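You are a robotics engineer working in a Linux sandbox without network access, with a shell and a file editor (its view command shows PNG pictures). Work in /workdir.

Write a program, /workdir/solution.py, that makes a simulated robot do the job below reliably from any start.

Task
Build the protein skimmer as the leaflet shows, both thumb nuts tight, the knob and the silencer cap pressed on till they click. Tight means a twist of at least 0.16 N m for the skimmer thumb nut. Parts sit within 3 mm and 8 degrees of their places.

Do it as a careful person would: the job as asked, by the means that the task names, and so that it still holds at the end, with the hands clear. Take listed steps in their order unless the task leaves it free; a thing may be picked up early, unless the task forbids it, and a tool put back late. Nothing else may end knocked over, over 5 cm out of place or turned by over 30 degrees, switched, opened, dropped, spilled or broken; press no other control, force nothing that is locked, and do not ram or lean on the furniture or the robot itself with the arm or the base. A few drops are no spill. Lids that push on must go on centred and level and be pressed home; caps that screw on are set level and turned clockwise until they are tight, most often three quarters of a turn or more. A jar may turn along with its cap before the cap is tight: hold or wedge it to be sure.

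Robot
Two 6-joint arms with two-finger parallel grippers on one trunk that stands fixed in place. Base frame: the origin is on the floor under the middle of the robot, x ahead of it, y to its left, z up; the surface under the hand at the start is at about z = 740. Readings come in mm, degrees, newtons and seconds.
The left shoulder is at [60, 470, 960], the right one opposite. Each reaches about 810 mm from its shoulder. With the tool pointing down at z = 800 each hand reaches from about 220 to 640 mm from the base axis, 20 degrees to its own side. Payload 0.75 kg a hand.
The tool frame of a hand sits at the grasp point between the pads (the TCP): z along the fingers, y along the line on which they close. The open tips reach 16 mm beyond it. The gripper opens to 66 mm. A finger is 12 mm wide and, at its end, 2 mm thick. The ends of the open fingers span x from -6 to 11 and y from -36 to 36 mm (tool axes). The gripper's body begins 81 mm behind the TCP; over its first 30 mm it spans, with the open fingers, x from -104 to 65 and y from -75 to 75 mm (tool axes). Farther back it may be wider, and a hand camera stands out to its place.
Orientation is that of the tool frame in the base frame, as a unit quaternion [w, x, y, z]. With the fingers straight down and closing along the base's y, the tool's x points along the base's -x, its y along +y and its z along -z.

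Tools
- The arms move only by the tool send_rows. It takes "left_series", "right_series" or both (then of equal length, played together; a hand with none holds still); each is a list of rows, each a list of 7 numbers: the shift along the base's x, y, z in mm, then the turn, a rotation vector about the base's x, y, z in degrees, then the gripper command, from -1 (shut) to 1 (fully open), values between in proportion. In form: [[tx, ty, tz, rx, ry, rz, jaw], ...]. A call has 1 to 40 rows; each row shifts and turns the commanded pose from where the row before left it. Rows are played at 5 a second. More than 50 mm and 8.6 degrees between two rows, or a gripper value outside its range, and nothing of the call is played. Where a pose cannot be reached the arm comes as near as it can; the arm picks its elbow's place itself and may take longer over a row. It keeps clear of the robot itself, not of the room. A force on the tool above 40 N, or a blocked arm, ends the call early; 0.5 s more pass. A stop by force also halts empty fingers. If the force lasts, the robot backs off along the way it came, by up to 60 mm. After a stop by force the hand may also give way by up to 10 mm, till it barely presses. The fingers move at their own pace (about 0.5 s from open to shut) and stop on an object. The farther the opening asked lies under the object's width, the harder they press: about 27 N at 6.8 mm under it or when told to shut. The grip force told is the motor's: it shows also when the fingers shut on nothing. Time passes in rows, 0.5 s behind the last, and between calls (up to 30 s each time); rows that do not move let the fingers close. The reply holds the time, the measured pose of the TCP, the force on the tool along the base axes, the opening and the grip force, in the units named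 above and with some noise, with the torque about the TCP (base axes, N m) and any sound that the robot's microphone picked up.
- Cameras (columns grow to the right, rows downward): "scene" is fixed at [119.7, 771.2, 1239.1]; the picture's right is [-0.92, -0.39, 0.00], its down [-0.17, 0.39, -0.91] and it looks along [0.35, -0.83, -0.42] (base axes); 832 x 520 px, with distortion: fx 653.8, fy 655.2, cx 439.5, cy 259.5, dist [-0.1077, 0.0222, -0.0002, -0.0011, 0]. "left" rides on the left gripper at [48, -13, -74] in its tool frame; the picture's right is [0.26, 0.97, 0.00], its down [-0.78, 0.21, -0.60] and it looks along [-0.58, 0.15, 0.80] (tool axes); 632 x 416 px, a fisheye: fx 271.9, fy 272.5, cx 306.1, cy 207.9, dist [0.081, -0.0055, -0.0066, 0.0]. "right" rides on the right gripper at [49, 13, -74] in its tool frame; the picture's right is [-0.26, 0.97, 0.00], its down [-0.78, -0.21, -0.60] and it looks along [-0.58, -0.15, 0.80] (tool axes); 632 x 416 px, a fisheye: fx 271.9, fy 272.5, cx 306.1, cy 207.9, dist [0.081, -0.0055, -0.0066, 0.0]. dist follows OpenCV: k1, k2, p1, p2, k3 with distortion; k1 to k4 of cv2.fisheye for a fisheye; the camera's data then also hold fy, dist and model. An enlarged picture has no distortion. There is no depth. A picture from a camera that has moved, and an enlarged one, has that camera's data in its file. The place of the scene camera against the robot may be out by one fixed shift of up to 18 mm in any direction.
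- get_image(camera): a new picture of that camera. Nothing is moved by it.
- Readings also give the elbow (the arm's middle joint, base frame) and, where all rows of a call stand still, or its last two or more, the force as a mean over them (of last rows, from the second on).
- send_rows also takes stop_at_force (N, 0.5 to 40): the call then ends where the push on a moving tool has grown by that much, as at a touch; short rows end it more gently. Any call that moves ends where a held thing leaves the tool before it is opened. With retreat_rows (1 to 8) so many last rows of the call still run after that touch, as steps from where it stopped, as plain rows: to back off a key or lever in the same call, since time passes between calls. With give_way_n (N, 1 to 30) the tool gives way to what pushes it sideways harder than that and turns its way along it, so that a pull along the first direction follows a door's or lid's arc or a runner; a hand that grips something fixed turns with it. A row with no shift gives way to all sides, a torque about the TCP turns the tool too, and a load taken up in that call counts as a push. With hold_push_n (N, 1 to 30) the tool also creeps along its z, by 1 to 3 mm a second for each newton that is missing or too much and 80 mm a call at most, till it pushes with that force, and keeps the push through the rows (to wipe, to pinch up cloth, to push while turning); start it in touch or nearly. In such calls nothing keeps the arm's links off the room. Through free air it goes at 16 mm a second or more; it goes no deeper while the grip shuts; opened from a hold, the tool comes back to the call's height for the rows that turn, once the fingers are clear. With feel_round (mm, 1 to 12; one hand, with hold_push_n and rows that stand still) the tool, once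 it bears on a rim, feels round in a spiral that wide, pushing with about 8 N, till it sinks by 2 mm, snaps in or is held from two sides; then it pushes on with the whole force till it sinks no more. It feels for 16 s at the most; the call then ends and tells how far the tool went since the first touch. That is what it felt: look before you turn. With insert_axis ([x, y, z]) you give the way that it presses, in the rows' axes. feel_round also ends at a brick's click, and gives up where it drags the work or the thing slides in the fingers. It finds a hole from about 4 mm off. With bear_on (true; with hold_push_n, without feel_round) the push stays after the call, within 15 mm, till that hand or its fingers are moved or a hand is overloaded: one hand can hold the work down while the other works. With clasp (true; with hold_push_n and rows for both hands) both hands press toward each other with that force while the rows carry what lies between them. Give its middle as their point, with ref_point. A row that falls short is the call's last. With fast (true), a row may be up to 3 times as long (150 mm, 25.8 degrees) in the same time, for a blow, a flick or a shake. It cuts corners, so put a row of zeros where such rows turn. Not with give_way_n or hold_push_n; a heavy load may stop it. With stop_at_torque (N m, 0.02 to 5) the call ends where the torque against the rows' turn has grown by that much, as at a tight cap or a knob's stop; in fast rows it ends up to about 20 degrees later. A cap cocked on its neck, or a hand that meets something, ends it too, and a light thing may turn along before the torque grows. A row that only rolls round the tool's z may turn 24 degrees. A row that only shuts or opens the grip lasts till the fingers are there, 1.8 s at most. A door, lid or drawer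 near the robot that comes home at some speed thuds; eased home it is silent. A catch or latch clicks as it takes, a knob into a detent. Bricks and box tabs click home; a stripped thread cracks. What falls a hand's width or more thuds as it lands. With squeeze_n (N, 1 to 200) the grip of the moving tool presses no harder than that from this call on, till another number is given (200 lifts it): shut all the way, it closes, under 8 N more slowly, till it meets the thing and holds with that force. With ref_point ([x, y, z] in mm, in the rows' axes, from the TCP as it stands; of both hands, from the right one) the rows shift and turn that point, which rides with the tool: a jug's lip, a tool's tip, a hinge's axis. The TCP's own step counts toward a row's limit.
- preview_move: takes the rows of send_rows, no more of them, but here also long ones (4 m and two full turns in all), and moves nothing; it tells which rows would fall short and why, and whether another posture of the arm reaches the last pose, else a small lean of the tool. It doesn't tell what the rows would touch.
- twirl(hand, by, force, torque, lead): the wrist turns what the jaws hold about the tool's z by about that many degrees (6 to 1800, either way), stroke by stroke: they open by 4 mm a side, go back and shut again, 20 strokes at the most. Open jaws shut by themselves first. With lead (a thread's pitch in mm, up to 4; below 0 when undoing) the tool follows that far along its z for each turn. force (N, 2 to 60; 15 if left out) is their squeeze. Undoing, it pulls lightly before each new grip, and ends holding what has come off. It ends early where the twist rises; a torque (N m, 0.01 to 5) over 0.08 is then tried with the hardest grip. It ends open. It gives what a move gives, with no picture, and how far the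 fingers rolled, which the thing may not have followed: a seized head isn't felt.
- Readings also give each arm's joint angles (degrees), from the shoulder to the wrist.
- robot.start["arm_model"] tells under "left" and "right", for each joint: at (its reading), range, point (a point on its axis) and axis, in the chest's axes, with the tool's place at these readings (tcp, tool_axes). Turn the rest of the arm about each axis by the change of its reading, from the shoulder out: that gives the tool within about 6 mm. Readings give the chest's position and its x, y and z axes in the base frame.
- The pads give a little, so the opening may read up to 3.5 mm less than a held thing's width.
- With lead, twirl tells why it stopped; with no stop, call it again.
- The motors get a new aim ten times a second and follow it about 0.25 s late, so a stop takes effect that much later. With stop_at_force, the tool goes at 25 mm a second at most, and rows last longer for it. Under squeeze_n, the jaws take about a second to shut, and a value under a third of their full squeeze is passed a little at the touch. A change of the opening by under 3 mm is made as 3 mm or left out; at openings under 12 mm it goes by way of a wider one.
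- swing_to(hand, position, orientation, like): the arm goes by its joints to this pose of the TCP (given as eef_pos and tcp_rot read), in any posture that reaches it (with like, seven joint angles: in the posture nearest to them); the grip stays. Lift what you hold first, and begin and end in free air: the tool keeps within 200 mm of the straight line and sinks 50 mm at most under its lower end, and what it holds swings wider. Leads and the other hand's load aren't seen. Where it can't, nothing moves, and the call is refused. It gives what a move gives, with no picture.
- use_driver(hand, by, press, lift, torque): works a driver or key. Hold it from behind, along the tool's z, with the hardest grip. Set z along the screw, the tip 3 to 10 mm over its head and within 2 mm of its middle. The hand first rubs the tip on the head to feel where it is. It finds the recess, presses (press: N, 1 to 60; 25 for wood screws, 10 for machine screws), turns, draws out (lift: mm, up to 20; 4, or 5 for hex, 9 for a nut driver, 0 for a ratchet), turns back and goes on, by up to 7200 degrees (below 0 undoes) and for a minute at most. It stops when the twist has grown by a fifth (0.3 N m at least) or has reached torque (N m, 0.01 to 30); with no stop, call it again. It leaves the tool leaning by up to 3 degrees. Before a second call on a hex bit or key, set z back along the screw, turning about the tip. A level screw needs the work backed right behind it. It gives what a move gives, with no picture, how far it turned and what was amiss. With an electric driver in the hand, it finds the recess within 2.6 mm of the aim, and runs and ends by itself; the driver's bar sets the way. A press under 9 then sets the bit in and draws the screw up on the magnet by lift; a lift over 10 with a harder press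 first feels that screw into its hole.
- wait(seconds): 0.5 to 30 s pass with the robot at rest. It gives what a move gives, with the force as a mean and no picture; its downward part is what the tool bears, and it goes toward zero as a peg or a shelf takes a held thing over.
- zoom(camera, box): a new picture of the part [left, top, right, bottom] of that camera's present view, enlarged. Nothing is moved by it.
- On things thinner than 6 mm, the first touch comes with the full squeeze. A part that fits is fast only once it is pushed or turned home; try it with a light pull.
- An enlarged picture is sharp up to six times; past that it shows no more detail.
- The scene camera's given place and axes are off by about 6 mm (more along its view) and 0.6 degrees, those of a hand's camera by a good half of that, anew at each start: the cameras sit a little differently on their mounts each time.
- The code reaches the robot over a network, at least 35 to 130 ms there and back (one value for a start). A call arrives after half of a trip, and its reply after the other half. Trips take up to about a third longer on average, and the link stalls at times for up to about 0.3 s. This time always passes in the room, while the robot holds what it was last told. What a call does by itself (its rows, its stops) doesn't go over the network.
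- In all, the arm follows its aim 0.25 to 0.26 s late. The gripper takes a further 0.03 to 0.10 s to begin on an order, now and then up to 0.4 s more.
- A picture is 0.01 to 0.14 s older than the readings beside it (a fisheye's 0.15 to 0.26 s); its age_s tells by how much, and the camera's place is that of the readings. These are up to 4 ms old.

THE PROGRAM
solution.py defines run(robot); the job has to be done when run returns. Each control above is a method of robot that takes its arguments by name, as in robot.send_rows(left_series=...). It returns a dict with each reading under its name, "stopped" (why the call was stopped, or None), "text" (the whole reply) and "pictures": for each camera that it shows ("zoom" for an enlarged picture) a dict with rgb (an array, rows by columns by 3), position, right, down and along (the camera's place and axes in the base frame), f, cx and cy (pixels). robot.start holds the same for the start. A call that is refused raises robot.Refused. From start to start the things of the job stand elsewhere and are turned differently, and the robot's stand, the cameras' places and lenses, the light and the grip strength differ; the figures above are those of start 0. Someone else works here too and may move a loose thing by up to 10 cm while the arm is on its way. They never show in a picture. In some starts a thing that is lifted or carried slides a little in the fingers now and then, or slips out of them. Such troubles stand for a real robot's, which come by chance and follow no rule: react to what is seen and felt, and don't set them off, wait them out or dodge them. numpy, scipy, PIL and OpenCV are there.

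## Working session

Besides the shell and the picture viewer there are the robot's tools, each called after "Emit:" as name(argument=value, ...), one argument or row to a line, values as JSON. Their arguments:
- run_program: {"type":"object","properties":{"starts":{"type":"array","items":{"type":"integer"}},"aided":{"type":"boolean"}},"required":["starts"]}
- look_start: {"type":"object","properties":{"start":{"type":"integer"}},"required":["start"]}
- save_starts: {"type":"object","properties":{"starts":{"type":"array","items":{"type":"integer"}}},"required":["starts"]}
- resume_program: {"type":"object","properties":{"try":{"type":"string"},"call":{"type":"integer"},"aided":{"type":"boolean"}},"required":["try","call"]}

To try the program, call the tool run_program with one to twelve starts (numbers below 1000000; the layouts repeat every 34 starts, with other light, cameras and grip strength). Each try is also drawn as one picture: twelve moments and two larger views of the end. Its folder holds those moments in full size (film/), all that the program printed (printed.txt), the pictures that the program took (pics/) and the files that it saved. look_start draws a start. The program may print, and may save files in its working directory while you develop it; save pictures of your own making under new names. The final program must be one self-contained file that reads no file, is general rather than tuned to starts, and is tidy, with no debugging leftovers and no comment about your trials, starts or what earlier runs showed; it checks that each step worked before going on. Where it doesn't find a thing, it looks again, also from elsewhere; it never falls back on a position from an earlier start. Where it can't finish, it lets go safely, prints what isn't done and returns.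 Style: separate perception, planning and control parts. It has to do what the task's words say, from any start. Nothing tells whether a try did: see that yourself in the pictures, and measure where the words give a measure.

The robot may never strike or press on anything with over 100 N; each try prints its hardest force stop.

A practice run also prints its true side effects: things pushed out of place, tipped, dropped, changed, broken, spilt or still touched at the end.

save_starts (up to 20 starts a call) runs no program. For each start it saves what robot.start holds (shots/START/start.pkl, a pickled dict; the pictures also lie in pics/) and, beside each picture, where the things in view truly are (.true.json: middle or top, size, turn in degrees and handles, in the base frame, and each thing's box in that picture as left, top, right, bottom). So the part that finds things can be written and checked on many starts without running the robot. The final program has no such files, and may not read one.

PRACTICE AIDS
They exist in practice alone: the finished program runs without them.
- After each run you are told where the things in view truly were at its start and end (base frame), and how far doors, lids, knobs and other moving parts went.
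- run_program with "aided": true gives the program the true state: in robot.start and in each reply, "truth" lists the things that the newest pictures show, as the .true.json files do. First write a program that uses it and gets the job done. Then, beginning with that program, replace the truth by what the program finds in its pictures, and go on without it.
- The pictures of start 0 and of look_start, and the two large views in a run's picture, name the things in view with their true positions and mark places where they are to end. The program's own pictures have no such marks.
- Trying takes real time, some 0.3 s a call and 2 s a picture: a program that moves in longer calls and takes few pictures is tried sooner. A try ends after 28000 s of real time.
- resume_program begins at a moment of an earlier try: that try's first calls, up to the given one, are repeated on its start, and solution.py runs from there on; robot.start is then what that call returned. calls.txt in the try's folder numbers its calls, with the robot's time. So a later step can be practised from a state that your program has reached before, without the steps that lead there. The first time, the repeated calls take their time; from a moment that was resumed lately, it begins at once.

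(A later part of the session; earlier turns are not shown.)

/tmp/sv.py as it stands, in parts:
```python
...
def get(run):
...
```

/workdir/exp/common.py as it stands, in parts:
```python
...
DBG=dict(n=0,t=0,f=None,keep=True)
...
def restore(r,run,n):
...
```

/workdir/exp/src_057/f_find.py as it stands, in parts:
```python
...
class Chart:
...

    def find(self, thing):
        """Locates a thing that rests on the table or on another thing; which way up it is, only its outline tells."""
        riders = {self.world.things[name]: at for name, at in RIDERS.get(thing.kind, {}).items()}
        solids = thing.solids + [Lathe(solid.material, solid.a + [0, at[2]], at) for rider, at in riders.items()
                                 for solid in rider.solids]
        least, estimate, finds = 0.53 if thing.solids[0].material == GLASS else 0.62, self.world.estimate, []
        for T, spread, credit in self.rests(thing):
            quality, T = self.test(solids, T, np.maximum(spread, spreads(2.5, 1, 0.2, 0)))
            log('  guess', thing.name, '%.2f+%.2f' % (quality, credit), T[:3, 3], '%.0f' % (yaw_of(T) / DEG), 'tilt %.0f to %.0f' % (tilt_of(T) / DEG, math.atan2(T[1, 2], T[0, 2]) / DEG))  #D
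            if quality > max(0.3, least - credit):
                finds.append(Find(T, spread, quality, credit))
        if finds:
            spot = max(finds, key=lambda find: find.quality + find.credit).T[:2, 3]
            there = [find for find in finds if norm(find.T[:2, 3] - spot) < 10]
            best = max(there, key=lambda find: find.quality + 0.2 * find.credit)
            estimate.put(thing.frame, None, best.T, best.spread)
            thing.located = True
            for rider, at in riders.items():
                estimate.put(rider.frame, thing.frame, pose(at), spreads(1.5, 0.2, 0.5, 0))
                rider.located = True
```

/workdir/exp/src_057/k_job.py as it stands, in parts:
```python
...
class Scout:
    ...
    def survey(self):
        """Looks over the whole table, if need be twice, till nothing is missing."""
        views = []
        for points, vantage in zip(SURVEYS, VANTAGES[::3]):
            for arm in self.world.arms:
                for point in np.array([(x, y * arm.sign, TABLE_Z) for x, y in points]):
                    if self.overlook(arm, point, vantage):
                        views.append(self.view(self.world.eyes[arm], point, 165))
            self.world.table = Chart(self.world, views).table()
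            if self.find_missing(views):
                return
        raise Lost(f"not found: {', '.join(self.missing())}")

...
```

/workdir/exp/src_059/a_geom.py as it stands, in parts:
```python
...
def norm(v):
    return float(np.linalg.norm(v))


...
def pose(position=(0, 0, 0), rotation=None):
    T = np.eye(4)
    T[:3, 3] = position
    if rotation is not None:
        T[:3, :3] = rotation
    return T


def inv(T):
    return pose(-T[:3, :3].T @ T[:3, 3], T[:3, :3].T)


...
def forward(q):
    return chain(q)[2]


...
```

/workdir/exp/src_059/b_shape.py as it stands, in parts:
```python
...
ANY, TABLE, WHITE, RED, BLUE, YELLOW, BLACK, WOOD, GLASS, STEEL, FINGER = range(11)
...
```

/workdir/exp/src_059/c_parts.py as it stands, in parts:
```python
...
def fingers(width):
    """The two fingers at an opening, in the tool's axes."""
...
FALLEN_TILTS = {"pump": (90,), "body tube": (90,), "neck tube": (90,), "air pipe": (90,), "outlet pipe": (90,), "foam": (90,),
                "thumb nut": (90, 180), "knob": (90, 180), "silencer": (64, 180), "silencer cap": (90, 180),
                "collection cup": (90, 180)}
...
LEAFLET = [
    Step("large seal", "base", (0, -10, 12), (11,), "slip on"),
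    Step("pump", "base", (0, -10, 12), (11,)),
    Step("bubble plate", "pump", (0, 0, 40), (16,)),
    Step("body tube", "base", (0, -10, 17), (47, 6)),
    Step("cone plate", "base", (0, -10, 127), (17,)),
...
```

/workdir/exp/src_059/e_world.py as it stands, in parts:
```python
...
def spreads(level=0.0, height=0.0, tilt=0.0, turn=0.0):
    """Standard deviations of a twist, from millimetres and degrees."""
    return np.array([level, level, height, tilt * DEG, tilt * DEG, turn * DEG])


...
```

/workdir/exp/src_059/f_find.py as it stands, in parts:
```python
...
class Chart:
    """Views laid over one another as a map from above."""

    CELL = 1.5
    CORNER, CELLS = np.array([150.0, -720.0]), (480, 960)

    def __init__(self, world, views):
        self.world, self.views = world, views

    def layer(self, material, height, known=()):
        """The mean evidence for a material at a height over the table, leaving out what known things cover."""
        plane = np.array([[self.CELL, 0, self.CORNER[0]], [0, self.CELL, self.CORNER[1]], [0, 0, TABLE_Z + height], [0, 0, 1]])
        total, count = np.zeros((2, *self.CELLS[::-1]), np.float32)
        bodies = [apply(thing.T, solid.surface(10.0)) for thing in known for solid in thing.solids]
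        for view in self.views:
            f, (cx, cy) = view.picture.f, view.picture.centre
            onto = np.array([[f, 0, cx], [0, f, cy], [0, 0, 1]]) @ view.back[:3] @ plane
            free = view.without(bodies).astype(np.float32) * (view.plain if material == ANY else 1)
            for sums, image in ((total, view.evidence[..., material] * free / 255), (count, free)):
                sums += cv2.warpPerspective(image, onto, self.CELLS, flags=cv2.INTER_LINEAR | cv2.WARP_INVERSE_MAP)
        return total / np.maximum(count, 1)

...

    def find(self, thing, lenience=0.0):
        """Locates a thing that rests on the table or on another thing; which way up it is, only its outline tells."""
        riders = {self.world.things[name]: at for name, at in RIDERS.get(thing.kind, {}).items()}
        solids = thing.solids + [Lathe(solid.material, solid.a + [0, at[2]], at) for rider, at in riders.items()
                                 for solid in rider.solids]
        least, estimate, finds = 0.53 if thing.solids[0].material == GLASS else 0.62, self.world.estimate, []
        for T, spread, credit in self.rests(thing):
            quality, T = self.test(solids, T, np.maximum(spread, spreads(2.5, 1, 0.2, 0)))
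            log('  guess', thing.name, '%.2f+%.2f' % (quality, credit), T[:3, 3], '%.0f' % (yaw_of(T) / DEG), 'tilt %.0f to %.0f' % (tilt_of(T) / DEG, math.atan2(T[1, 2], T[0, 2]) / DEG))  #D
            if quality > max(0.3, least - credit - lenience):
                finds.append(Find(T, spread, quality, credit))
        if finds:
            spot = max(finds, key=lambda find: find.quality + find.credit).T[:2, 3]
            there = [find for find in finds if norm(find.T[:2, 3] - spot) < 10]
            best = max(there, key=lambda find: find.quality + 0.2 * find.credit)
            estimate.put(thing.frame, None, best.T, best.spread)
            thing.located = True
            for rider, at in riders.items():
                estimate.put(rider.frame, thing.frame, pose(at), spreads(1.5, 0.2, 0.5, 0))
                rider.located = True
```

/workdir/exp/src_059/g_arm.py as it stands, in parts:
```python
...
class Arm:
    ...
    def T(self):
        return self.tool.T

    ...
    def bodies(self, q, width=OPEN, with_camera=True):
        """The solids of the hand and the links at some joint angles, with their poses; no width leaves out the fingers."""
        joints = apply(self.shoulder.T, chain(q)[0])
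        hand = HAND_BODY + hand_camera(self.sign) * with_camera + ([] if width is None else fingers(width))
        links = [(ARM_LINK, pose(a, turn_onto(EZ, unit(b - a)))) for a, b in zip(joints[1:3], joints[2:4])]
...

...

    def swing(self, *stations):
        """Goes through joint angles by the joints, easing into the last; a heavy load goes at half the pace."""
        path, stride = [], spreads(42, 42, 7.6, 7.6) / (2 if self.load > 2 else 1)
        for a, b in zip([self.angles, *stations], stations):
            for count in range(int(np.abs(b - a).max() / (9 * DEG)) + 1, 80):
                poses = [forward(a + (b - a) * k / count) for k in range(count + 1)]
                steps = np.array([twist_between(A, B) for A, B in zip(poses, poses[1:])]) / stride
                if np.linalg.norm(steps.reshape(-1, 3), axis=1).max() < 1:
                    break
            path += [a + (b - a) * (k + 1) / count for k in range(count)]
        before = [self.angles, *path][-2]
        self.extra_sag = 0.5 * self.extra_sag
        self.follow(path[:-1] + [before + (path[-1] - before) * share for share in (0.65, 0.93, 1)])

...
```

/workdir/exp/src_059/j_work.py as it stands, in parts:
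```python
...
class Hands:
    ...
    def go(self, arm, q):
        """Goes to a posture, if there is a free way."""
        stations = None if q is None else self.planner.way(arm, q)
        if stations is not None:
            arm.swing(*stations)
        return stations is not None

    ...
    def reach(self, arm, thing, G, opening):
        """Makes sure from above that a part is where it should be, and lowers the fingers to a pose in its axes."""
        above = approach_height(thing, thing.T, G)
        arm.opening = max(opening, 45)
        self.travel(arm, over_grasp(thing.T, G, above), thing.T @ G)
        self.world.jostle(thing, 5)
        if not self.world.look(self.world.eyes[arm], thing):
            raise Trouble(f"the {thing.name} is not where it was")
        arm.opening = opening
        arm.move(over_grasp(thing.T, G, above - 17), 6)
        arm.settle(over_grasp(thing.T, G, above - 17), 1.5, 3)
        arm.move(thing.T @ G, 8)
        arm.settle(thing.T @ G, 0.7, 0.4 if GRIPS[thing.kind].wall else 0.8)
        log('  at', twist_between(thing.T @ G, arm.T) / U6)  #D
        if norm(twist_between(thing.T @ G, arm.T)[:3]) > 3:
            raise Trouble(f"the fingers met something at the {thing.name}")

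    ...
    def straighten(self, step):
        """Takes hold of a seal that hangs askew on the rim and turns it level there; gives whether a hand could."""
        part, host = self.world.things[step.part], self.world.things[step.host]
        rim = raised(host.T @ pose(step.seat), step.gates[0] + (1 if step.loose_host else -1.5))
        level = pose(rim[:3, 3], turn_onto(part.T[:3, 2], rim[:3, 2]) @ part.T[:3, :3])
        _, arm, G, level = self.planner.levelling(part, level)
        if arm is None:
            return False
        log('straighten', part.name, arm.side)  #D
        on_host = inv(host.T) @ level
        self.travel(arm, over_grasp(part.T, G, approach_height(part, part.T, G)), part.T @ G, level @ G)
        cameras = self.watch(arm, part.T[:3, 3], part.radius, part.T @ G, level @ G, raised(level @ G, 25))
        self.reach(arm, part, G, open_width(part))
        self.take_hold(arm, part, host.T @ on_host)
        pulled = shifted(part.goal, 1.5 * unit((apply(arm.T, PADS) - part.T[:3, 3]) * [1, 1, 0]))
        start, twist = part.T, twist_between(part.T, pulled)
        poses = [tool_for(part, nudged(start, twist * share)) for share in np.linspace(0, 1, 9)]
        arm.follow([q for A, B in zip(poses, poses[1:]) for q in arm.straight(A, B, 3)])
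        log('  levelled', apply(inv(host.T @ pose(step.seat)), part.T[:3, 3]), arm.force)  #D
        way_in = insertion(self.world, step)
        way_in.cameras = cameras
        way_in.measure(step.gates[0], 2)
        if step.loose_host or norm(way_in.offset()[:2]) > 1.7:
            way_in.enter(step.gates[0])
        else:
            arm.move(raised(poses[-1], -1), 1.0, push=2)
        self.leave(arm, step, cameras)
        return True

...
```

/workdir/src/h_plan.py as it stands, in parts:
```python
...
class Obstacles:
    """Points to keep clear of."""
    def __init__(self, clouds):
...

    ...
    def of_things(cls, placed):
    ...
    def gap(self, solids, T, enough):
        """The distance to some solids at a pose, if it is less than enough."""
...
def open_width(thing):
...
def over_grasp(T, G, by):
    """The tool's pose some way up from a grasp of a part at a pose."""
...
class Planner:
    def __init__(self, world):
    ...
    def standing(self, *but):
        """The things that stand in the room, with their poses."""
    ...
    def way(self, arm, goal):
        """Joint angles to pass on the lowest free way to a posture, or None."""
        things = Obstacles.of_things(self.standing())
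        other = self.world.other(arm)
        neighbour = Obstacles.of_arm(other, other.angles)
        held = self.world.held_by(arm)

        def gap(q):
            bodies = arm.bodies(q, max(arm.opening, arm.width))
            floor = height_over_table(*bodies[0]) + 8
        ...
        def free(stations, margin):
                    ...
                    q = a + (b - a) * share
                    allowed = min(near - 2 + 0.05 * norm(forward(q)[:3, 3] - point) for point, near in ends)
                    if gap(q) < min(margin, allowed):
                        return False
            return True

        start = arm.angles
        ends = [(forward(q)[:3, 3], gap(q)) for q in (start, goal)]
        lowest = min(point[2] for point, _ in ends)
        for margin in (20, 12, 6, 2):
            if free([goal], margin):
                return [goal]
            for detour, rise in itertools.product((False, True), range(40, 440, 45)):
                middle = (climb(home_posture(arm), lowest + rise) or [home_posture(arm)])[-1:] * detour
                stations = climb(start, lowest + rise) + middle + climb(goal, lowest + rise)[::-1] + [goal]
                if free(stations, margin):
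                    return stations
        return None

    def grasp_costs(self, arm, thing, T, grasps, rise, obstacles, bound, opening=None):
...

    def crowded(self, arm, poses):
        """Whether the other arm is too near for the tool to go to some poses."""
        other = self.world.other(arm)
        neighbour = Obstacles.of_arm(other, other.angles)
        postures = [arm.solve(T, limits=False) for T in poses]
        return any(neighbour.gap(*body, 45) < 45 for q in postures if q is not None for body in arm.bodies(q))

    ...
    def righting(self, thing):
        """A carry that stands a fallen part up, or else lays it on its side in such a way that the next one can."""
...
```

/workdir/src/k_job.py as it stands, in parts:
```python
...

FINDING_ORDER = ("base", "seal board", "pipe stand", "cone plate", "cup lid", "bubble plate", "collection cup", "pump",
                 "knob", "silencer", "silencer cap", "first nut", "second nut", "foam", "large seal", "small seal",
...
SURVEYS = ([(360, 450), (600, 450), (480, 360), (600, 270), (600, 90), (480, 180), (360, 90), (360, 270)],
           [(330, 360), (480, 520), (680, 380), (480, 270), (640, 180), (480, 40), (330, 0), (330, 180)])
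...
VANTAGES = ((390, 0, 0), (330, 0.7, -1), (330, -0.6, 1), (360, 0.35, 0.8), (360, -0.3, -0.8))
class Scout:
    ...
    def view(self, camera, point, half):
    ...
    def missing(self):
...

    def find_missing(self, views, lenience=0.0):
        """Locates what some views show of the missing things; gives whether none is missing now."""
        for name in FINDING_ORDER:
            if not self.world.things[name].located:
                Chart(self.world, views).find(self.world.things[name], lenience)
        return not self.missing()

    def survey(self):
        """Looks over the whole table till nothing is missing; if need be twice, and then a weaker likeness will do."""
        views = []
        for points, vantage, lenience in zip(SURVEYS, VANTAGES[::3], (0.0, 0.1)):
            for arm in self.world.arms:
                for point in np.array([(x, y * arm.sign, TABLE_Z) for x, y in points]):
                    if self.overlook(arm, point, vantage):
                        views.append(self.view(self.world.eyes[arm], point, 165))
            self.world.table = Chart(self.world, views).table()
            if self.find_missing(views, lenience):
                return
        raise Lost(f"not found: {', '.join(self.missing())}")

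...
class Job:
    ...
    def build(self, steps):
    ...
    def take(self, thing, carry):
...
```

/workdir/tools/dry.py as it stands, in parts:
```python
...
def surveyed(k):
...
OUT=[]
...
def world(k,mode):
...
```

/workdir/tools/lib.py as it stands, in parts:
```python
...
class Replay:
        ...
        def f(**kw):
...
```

View /tmp/m.png

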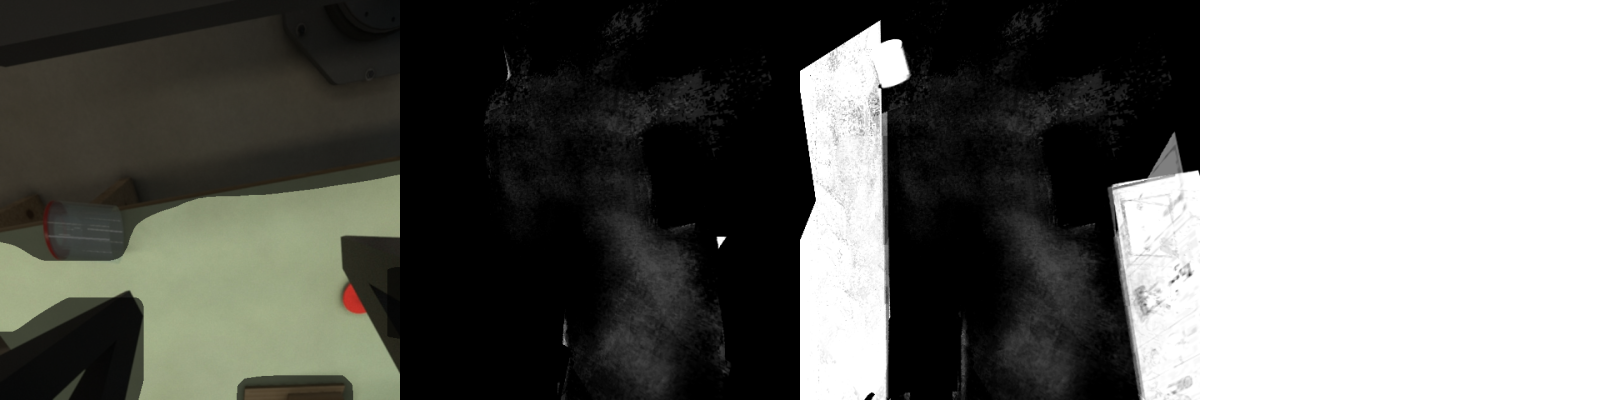

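```bash
cd /workdir; grep -n "\.way(\|\.swing(" src/*.py tools/dry.py | cut -c1-150; python3 - <<'E'
import sys; sys.path.insert(0,'tools'); from ed import sub
sub('src/f_find.py','''    """Views laid over one another as a map from above."""
''','''    """Views laid over one another as a map from above; a lenient chart makes do with weaker likenesses, also in clutter."""
''','''    def __init__(self, world, views):
        self.world, self.views = world, views
''','''    def __init__(self, world, views, lenient=False):
        self.world, self.views, self.lenient = world, views, lenient
''','''(view.plain if material == ANY else 1)''','''(view.plain if material == ANY and not self.lenient else 1)''',
'''    def find(self, thing, lenience=0.0):''','''    def find(self, thing):''',
'''least - credit - lenience):''','''least - credit - 0.1 * self.lenient):''')
sub('src/k_job.py','''def find_missing(self, views, lenience=0.0):''','''def find_missing(self, views, lenient=False):''',
'''Chart(self.world, views).find(self.world.things[name], lenience)''','''Chart(self.world, views, lenient).find(self.world.things[name])''',
'''"""Looks over the whole table till nothing is missing; if need be twice, and then a weaker likeness will do."""''','''"""Looks over the whole table, if need be twice, till nothing is missing."""''',
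'''for points, vantage, lenience in zip(SURVEYS, VANTAGES[::3], (0.0, 0.1)):''','''for points, vantage, lenient in zip(SURVEYS, VANTAGES[::3], (False, True)):''',
'''self.find_missing(views, lenience)''','''self.find_missing(views, lenient)''')
sub('src/h_plan.py','''        """Joint angles to pass on the lowest free way to a posture, or None."""''','''        """Joint angles to pass on the lowest free way to a posture, or None; and whether that way is a tight one."""''',
'''        lowest = min(point[2] for point, _ in ends)
        for margin in (20, 12, 6, 2):
            if free([goal], margin):
                return [goal]
''','''        lowest = min(point[2] for point, _ in ends)
        for margin in (20, 12, 6, 2):
            tight = min(margin, ends[0][1], ends[1][1]) < 10
            if free([goal], margin):
                return [goal], tight
''','''                    return stations
        return None
''','''                    return stations, tight
        return None, True
''')
sub('src/j_work.py','''        stations = None if q is None else self.planner.way(arm, q)
        if stations is not None:
            arm.swing(*stations)
''','''        stations, tight = (None, True) if q is None else self.planner.way(arm, q)
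        if stations is not None:
            arm.swing(*stations, slowly=tight)
''')
sub('src/g_arm.py','''    def swing(self, *stations):
        """Goes through joint angles by the joints, easing into the last; a heavy load goes at half the pace."""
        path, stride = [], spreads(42, 42, 7.6, 7.6) / (2 if self.load > 2 else 1)
''','''    def swing(self, *stations, slowly=False):
        """Goes through joint angles by the joints, easing into the last; a heavy load always goes slowly."""
        path, stride = [], spreads(42, 42, 7.6, 7.6) / (2 if slowly or self.load > 2 else 1)
''')
E
cat > /tmp/c3.py <<'E'
import sys; sys.path.insert(0,'/workdir/tools')
from dry import *
import dry
way0=Planner.way; N=[]
def way(s,arm,goal):
    r=way0(s,arm,goal); N.append(r[1]); 
    if r[1] and r[0]: OUT.append('~%.0f'%norm(forward(goal)[:3,3]-forward(arm.angles)[:3,3]))
    return r
Planner.way=way
for k in sys.argv[1:]: N.clear(); go(int(k),'p'); print(sum(N),len(N))
E
export OMP_NUM_THREADS=1 OPENBLAS_NUM_THREADS=1; (V=1 python3 /tmp/c3.py 27 3 & V=1 python3 /tmp/c3.py 12 9; wait)
cat > /tmp/c4.py <<'E'
from sv import *
for k,l in ((4,False),(5,True)):
    w,V=get('../edge_%d'%k); t=w.things['collection cup']; t.tilts=(0,*FALLEN_TILTS.get(t.kind,()))
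    DBG['f']=f=io.StringIO(); Chart(w,V,l).find(t); print(f.getvalue(), t.located,t.T[:3,3])
P=Planner(w); c=P.righting(t); print(c.cost,c.arm and c.arm.side)
E
cd /tmp; python3 c4.py
```

```text
src/j_work.py:152:        stations = None if q is None else self.planner.way(arm, q)
src/j_work.py:154:            arm.swing(*stations)
src/j_work.py:420:            arm.swing(arm.solve(first_grasp(arm), limits=False))
12 p ok 27s place [365.   0.] -120 foam:R0/0.0 seco:R0/0.0 base:R34/2.4 larg:L0/2.1 pump:L7/0.2 bubb:L0/0.1 body:L7/0.1 cone:L7/0.1 firs:L-20/2.3 firs:L0/0.1 seco:R0/0.1 air :R28/1.3 (7) outl:R34/1.8 sile:R21/0.6 knob:L21/1.1 foam:R21/2.0 cap:R21/1.2 (7) neck:R14/0.3 smal:L0/3.7 (7) coll:R14/0.5 cup :R14/0.7 (-10)
27 p ok 38s place [ 380. -100.] -90 pump:R0/0.0 firs:R0/0.0 smal:R7/2.7 larg:L0/0.5 larg:R0/0.0 base:R0/0.0 larg:R0/1.9 pump:R7/0.2 bubb:R-35/3.0 body:L28/1.1 cone:L39/3.3 firs:R0/0.1 seco:R0/0.1 air :R14/0.4 ~73 outl:R21/0.6 sile:R7/0.1 knob:R0/0.2 foam:L28/2.8 cap:R34/2.0 neck:R0/0.0 smal:R0/1.9 coll:R0/0.0 cup :R0/0.0
0 97
9 p ok 25s place [335. -80.] -90 firs:L7/0.1 firs:R0/0.0 seco:R0/0.0 smal:R0/1.5 base:R28/1.6 larg:L7/2.7 pump:L7/0.7 bubb:L7/0.9 body:L14/0.4 cone:L21/0.6 firs:R0/0.1 seco:R0/0.1 air :R14/0.3 outl:R14/0.5 sile:R0/0.0 knob:L34/2.0 foam:R0/0.7 cap:R0/0.4 neck:R0/0.0 smal:R0/1.9 coll:R0/0.0 cup :R0/0.0
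0 95
1 96
3 p ok 22s place [290.   0.] 90 base:L0/0.4 larg:L0/2.1 ~270 ~28 pump:R7/0.2 bubb:L0/0.1 body:L21/0.6 cone:L0/0.0 firs:R0/0.1 seco:L0/0.1 air :R0/0.1 outl:R14/0.3 sile:R0/0.0 knob:R7/0.2 foam:R0/0.6 cap:R0/0.3 neck:R7/0.1 smal:L0/3.2 coll:R7/0.2 cup :R7/0.4 (7)
3 90
0 0|   guess collection cup 0.12+-0.00 [410.14 178.95 799.7 ] 180 tilt 180 to 0
 False [0. 0. 0.]
0 0|   guess collection cup 0.39+0.16 [ 303.36 -632.06  769.05] 75 tilt 90 to 75
0 0|   guess collection cup 0.24+0.16 [ 319.7  -571.67  769.05] -105 tilt 90 to -105
0 0|   guess collection cup 0.18+0.16 [ 282.15 -582.91  769.05] -20 tilt 90 to -20
0 0|   guess collection cup 0.20+0.16 [ 334.1  -604.42  769.05] 162 tilt 90 to 162
0 0|   guess collection cup 0.15+0.14 [802.71 506.91 769.05] 106 tilt 90 to 106
0 0|   guess collection cup 0.33+0.13 [ 304.34 -628.47  769.05] -105 tilt 90 to -105
0 0|   guess collection cup 0.18+0.15 [ 313.75 -602.37  799.7 ] 180 tilt 180 to 0
0 0|   guess collection cup 0.16+0.10 [ 314.18 -615.77  799.7 ] 180 tilt 180 to 0
 True [ 303.36 -632.06  769.05]
2.310431858969966 right
```

```bash
cd /workdir; cat > /tmp/c5.py <<'E'
import sys; sys.path.insert(0,'/workdir/tools')
from lib import *
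import io
os.chdir('/tmp'); RUN='060_start163'; DBG['f']=f=io.StringIO()
n0=max(int(x.split('_')[-1][:-4]) for x in glob.glob(f'/workdir/runs/{RUN}/ck_*.pkl') if int(x.split('_')[-1][:-4])<260)
r=Replay(RUN); r.k=[i for i,e in enumerate(r.L) if e['n']==n0][0]
r.start=None; w=restore(r,RUN,n0); J=Job(w)
for a in w.arms: a.take([e for e in r.L[:r.k+1] if 'left_eef_pos' in e['rep']][-1]['rep'])
t0=Hands.travel
def travel(h,arm,T,*l):
    O=Obstacles.of_things(h.planner.standing())
    print(r.k,arm.side,arm.opening,T[:3,3].round(),[round(O.gap(fingers(o),T,22),1) for o in (15,45,66)])
    if r.k>335: sys.exit()
    return t0(h,arm,T,*l)
Hands.travel=travel
J.build(LEAFLET[:1])
E
python3 /tmp/c5.py 2>&1 | tail -20
```

```text
    if self.planner.crowded(arm, [T, *later]) or not self.go(arm, q):
                                                     ~~~~~~~^^^^^^^^
  File "/workdir/src/j_work.py", line 154, in go
    arm.swing(*stations, slowly=tight)
    ~~~~~~~~~^^^^^^^^^^^^^^^^^^^^^^^^^
  File "/workdir/src/g_arm.py", line 141, in swing
    self.follow(path[:-1] + [before + (path[-1] - before) * share for share in (0.65, 0.93, 1)])
    ~~~~~~~~~~~^^^^^^^^^^^^^^^^^^^^^^^^^^^^^^^^^^^^^^^^^^^^^^^^^^^^^^^^^^^^^^^^^^^^^^^^^^^^^^^^^
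  File "/workdir/src/g_arm.py", line 126, in follow
    self.send([self.aim(q, before) - force * jacobian(q)[2] / self.STIFFNESS
    ~~~~~~~~~^^^^^^^^^^^^^^^^^^^^^^^^^^^^^^^^^^^^^^^^^^^^^^^^^^^^^^^^^^^^^^^
               for before, q, force in zip([self.angles, *path], path, pushes)], **options)
               ^^^^^^^^^^^^^^^^^^^^^^^^^^^^^^^^^^^^^^^^^^^^^^^^^^^^^^^^^^^^^^^^^^^^^^^^^^^^
  File "/workdir/src/g_arm.py", line 109, in send
    self.take(self.robot.send_rows(**{f"{self.side}_series": rows[first:first + 40]}, **options))
              ~~~~~~~~~~~~~~~~~~~~^^^^^^^^^^^^^^^^^^^^^^^^^^^^^^^^^^^^^^^^^^^^^^^^^^^^^^^^^^^^^^
  File "/workdir/tools/lib.py", line 19, in f
    s.k+=1; e=s.L[s.k]; assert e['call']==name,(s.k,name,e['call']); return dict(e['rep'],pictures={c:rgb(p) for c,p in e['rep']['pictures'].items()})
                               ^^^^^^^^^^^^^^^
AssertionError: (327, 'send_rows', 'wait')
```

```bash
cd /workdir; python3 /tmp/c5.py 2>&1 | grep -E "^[0-9]+ (left|right)"; for f in g_arm h_plan j_work; do diff exp/src_059/$f.py src/$f.py; done
```

```text
219 right 45 [ 567. -428.  783.] [np.float64(20.8), np.float64(12.5), np.float64(11.0)]
232 right 0 [ 392. -117.  794.] [np.float64(15.3), np.float64(12.4), np.float64(12.4)]
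274 right 15.1 [361. -80. 803.] [np.float64(15.6), np.float64(10.4), np.float64(3.9)]
276 right 45 [361. -80. 803.] [np.float64(15.6), np.float64(10.4), np.float64(3.9)]
289 right 66.0 [ 326. -167. 1032.] [22, 22, 22]
302 right 66.0 [372. -76. 803.] [np.float64(9.0), np.float64(-4.6), np.float64(-10.1)]
309 right 66.0 [ 326. -165. 1032.] [22, 22, 22]
322 right 66.0 [374. -76. 803.] [np.float64(12.4), np.float64(-1.0), np.float64(-5.7)]
326 right 45 [374. -76. 803.] [np.float64(12.4), np.float64(-1.0), np.float64(-5.7)]
129,131c129,131
<     def swing(self, *stations):
<         """Goes through joint angles by the joints, easing into the last; a heavy load goes at half the pace."""
<         path, stride = [], spreads(42, 42, 7.6, 7.6) / (2 if self.load > 2 else 1)
---
>     def swing(self, *stations, slowly=False):
>         """Goes through joint angles by the joints, easing into the last; a heavy load always goes slowly."""
>         path, stride = [], spreads(42, 42, 7.6, 7.6) / (2 if slowly or self.load > 2 else 1)
10c10
< UPRIGHT_REACH = 580
---
> UPRIGHT_REACH = {"small seal": 580, "large seal": 620}
129c129
<         """Joint angles to pass on the lowest free way to a posture, or None."""
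---
>         """Joint angles to pass on the lowest free way to a posture, or None; and whether that way is a tight one."""
155a156
>             tight = min(margin, ends[0][1], ends[1][1]) < 10
157c158
<                 return [goal]
---
>                 return [goal], tight
162,163c163,164
<                     return stations
<         return None
---
>                     return stations, tight
>         return None, True
152c152
<         stations = None if q is None else self.planner.way(arm, q)
---
>         stations, tight = (None, True) if q is None else self.planner.way(arm, q)
154c154
<             arm.swing(*stations)
---
>             arm.swing(*stations, slowly=tight)
```

```bash
cd /workdir; cp exp/src_059/g_arm.py exp/src_059/j_work.py exp/src_059/h_plan.py src/; python3 - <<'E'
import sys; sys.path.insert(0,'tools'); from ed import sub
sub('src/h_plan.py','UPRIGHT_REACH = 580\n','UPRIGHT_REACH = {"small seal": 580, "large seal": 620}\n',
'''    def crowded(self, arm, poses):''','''    def viewing_width(self, T, least):
        """An opening that keeps the fingers out of the camera's view, if they have room for it at a pose."""
        wide = max(least, 45)
        return wide if Obstacles.of_things(self.standing()).gap(fingers(wide), T, 6) >= 6 else least

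    def crowded(self, arm, poses):''')
sub('src/j_work.py','''        arm.opening = max(opening, 45)
''','''        arm.opening = self.planner.viewing_width(over_grasp(thing.T, G, above), opening)
''','''        on_host = inv(host.T) @ level
''','''        arm.opening, on_host = open_width(part), inv(host.T) @ level
''')
E
cat > /tmp/c3.py <<'E'
import sys; sys.path.insert(0,'/workdir/tools')
from dry import *
v0=Planner.viewing_width
def vw(s,T,least):
    r=v0(s,T,least)
    if r<45: OUT.append('NARROW%.0f'%r)
    return r
Planner.viewing_width=vw
way0=Planner.way
def way(s,arm,goal):
    O=Obstacles.of_things(s.standing()); g=min(O.gap(*b,22) for b in arm.bodies(goal,arm.opening or arm.width))
    if g<4: OUT.append('GAP%.0f'%g)
    return way0(s,arm,goal)
Planner.way=way
for k in sys.argv[1:]:
    if surveyed(int(k)): go(int(k),'p')
E
export OMP_NUM_THREADS=1 OPENBLAS_NUM_THREADS=1; time (python3 /tmp/c3.py $(seq 0 2 31) > /tmp/bA.txt 2>&1 & python3 /tmp/c3.py $(seq 1 2 31) > /tmp/bB.txt 2>&1; wait); sort -n /tmp/bA.txt /tmp/bB.txt | cut -c1-200
```

```text
0 p ok 27s place [320. -60.] -90 bubb:R0/0.0 smal:L7/1.8 smal:R0/0.0 bubb:R0/0.1 firs:L14/0.5 firs:L0/0.1 smal:R0/1.9
1 p ok 24s place [320.   0.] 90 foam:R0/0.0 firs:R-10/0.5 firs:R0/1.4 foam:R0/0.6 (7)
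2 p ok 18s place [320.   0.] -90 cap:L21/0.8 cup :R0/0.0 firs:L34/2.0 firs:L0/0.1 cap:L0/0.3 cup :R7/0.2 (7)
3 p ok 23s place [290.   0.] 90 (7)
4 p ok 22s place [320.   0.] 90 foam:R14/0.3 neck:R0/0.0 firs:R39/2.8 firs:R0/0.1 foam:R0/0.6 neck:R7/0.1 (7)
5 p ok 33s place [335.   0.] -90 body:L0/0.0 cup :R0/0.0 seco:R7/0.1 body:L0/0.0 seco:R0/0.1 cup :R14/0.4 (7)
6 p ok 20s place [320.   0.] -90 firs:L0/0.0 seco:R44/4.5 firs:L0/0.1 seco:R0/0.1 (7)
7 p ok 25s place [335.   0.] -90 bubb:L0/0.0 firs:L0/0.0 bubb:L0/0.1 firs:L0/0.1 (7)
8 p ok 23s place [320.   0.] 90 body:R21/0.7 sile:R0/0.0 cup :R0/0.0 body:R0/0.0 firs:R34/2.3 firs:R0/0.1 seco:L34/2.1 seco:L0/0.1 sile:R0/0.0 cup :R14/0.4 (7)
9 p ok 25s place [335. -80.] -90 firs:L7/0.1 firs:R0/0.0 seco:R0/0.0 smal:R0/1.5 firs:R0/0.1 seco:R0/0.1 smal:R0/1.9
10 p ok 26s place [335. -20.] -90 pump:L21/0.9 cap:L0/0.0 firs:R44/4.2 firs:L0/0.0 pump:L7/0.2 firs:L0/0.1 cap:L7/0.4
11 p ok 24s place [335. -40.] -90 neck:R0/0.0 seco:R44/4.1 seco:R0/0.1 (7) neck:R0/0.0
12 p ok 25s place [365.   0.] -120 foam:R0/0.0 seco:R0/0.0 firs:L-20/2.3 firs:L0/0.1 seco:R0/0.1 (7) foam:R21/2.0 (7) (7) (-10)
13 p ok 22s place [335.  20.] -90 body:R7/0.2 firs:L7/0.1 body:R7/0.1 firs:L0/0.1
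14 p ok 28s place [365.   0.] -60 knob:R0/0.0 cap:L0/0.0 firs:L28/1.4 firs:L0/0.1 (7) knob:R7/0.4 (7) cap:L0/0.3 (7) (-10)
15 p ok 22s place [350. -60.] 180 neck:L14/0.3 smal:R0/1.5 firs:R21/0.7 firs:R0/0.1 seco:R28/1.6 seco:R0/0.1 neck:L21/0.7 smal:R0/1.9
16 p ok 20s place [335.   0.] -90 body:L0/0.0 knob:R0/0.0 body:L0/0.0 seco:R14/0.3 seco:R0/0.1 knob:R0/0.1 (7)
17 p ok 21s place [365. -60.] 180 cap:R0/0.0 seco:R0/0.0 smal:R0/1.4 firs:R14/1.1 firs:R0/0.8 seco:R0/0.4 cap:R0/0.3 smal:R0/1.9
18 p ok 20s place [335.   0.] -90 pump:L0/0.0 firs:L14/0.3 pump:L7/0.2 firs:L0/0.1 (7)
19 p ok 28s place [335.   0.] -90 cup :R0/0.0 firs:L0/0.0 firs:L0/0.1 cup :R14/0.4 (7)
20 p ok 30s place [335.  40.] -90 firs:L7/0.1 firs:L0/0.1 seco:R28/1.7 seco:R0/0.1
21 p ok 22s place [320. -40.] -90 sile:R0/0.0 firs:L0/0.1 firs:L0/0.1 sile:R7/0.1 (7)
22 p ok 20s place [320.   0.] 90 pump:R0/0.0 firs:R0/0.0 seco:L0/0.1 pump:R7/0.2 firs:R0/0.1 seco:L0/0.1 (7)
23 p ok 23s place [335. -40.] -90 cap:R0/0.0 cup :R0/0.0 firs:L21/0.8 firs:L0/0.1 cap:R14/0.6 (7) cup :R7/0.1
24 p ok 21s place [380.   0.] -90 firs:L21/0.8 firs:L0/0.1 (7) (-10) (-10)
25 p ok 29s place [320.   0.] 90 cap:R0/0.0 firs:R52/8.7 firs:R0/0.1 seco:L28/1.5 seco:L0/0.1 cap:R0/0.3 (7)
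26 p ok 22s place [365.   0.] 90 knob:L7/0.1 seco:L28/1.3 seco:L0/0.1 knob:L0/0.1 (-10) (14)
27 p ok 38s place [ 380. -100.] -90 pump:R0/0.0 firs:R0/0.0 smal:R7/2.7 larg:L0/0.5 larg:R0/0.0 larg:R0/1.9 pump:R7/0.2 firs:R0/0.1 smal:R0/1.9
28 p ok 24s place [335.  20.] -90 firs:L7/0.1 firs:L0/0.1
29 p ok 19s place [335.  20.] -90 foam:L0/0.0 foam:L0/0.6
30 p ok 21s place [335.  20.] -90 knob:R0/0.0 seco:R7/0.2 seco:R0/0.1 knob:R0/0.2
31 p ok 28s place [380.   0.] -90 bubb:R0/0.0 firs:L0/0.0 bubb:R0/0.1 firs:L0/0.1 seco:R44/3.7 seco:R0/0.1 (7) (-10)
real	6m45.974s
user	12m47.405s
sys	0m0.255s
```

```bash
cd /workdir && cat tools/final.sh && sh tools/final.sh; wc -l solution.py; awk 'length>130' solution.py | wc -l; python3 -c "import solution; print('ok')"; grep -n "#D\|dbg\|truth\|pickle\|open(" solution.py | head; ls runs | tail -5
```

```text
cd /workdir; cat src/*.py | grep -v '#D$' > solution.py
2761 solution.py
0
ok
059_start181
059_start182
059_start183
060_start163
060_start197
```

```bash
cd /workdir && cp solution.py exp/final_061.py && rm -rf exp/src_061 && cp -r src exp/src_061 && grep -n -i "start [0-9]\|trial\|earlier run\|layout" solution.py | head; python3 -m pyflakes solution.py 2>&1 | head; sed -n 1,40p solution.py; tail -60 solution.py
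```

```text
python3.13: No module named pyflakes
"""Builds the protein skimmer as its leaflet shows, with two soft arms and the cameras on their hands.

The parts are found by fitting their outlines to pictures, and one estimate holds their poses together with the errors of
the arms. Each part is taken, measured over its seat, felt in, pressed or screwed home, and measured again.
"""
import contextlib
import functools
import itertools
import math
from typing import NamedTuple

import cv2
import numpy as np
from scipy.spatial import ConvexHull, cKDTree

# ======================================================================
# Geometry and kinematics
# ======================================================================

EX, _, EZ = np.eye(3)
DEG = math.pi / 180


def unit(v):
    v = np.asarray(v, float)
    return v / np.maximum(np.linalg.norm(v, axis=-1, keepdims=True), 1e-12)


def norm(v):
    return float(np.linalg.norm(v))


def rot(vector):
    """Rotation matrix of a rotation vector in radians."""
    return cv2.Rodrigues(np.asarray(vector, float).reshape(3, 1))[0]


def rotvec(matrix):
    skew = np.array([matrix[2, 1] - matrix[1, 2], matrix[0, 2] - matrix[2, 0], matrix[1, 0] - matrix[0, 1]]) / 2
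    sine, cosine = norm(skew), (np.trace(matrix) - 1) / 2
        return not ((level < 2.2 and tilt < 7) or lodged(part, seat, step))

    def set_right(self, step):
        """Mends a part that lies astray. Lifted, it could take its host along: so that comes last, after a second look."""
        level, height, _ = misfit(self.things[step.part], self.things[step.host].T @ pose(step.seat))
        caught = step.finish == "slip on" and level < 6 and height < step.gates[0] - 0.5
        if not (caught and self.hands.straighten(step)):
            self.scout.finds_at_seat(step)
            if self.astray(step):
                self.bring(step)

    def bring(self, step):
        """Takes a part from where it is to its seat, passing it on over the table where one grasp will not do."""
        part, host = self.things[step.part], self.things[step.host]
        low = step.gates[0] - 2 if step.finish == "slip on" else 0
        goal, rise = raised(pose(step.seat), low), step.gates[0] + HOVER - low
        if self.world.holder(part):
            self.reconsider(part, host.T @ goal, rise)
        while not self.world.holder(part):
            carry, arrives = self.planner.route(part, host.T @ goal, rise, [0] if step.finish == "screw" else None)
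            self.take(part, carry)
            if not arrives:
                self.set_aside(part)
        self.hands.fit(step)

    def reconsider(self, part, goal, rise):
        """Plans anew for a part that is still held after a failure; a grasp that is unfit, or keeps failing, is given up."""
        goal = self.planner.as_held(part, goal, rise)
        part.retries += 1
        if part.steady and (goal is None or part.retries % 3 == 0):
            self.put_away(self.world.holder(part))
        elif goal is not None:
            part.goal = goal

    def put_away(self, arm):
        """Stands whatever a hand still holds on the table."""
        for thing in self.world.held_by(arm):
            place = self.planner.unload(thing)
            if place is None:
                raise Trouble(f"there is no free place for the {thing.name}")
            thing.goal = place
            self.hands.set_down(thing, by_feel=True)

    def park(self):
        """Leaves both hands empty and clear of the work, as far as that can be done."""
        for action, arm in itertools.product((self.hands.back_off, self.put_away, self.hands.go_home), self.world.arms):
            try:
                action(arm)
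            except (Trouble, arm.robot.Refused) as trouble:
                print(trouble)


def run(robot):
    job = Job(World(robot))
    try:
        job.run()
    except (Trouble, robot.Refused) as trouble:
        print(f"Giving up: {trouble}")
    job.park()
    print(f"Not done: {', '.join(step.part for step in job.left)}" if job.left else "The skimmer is built.")
```

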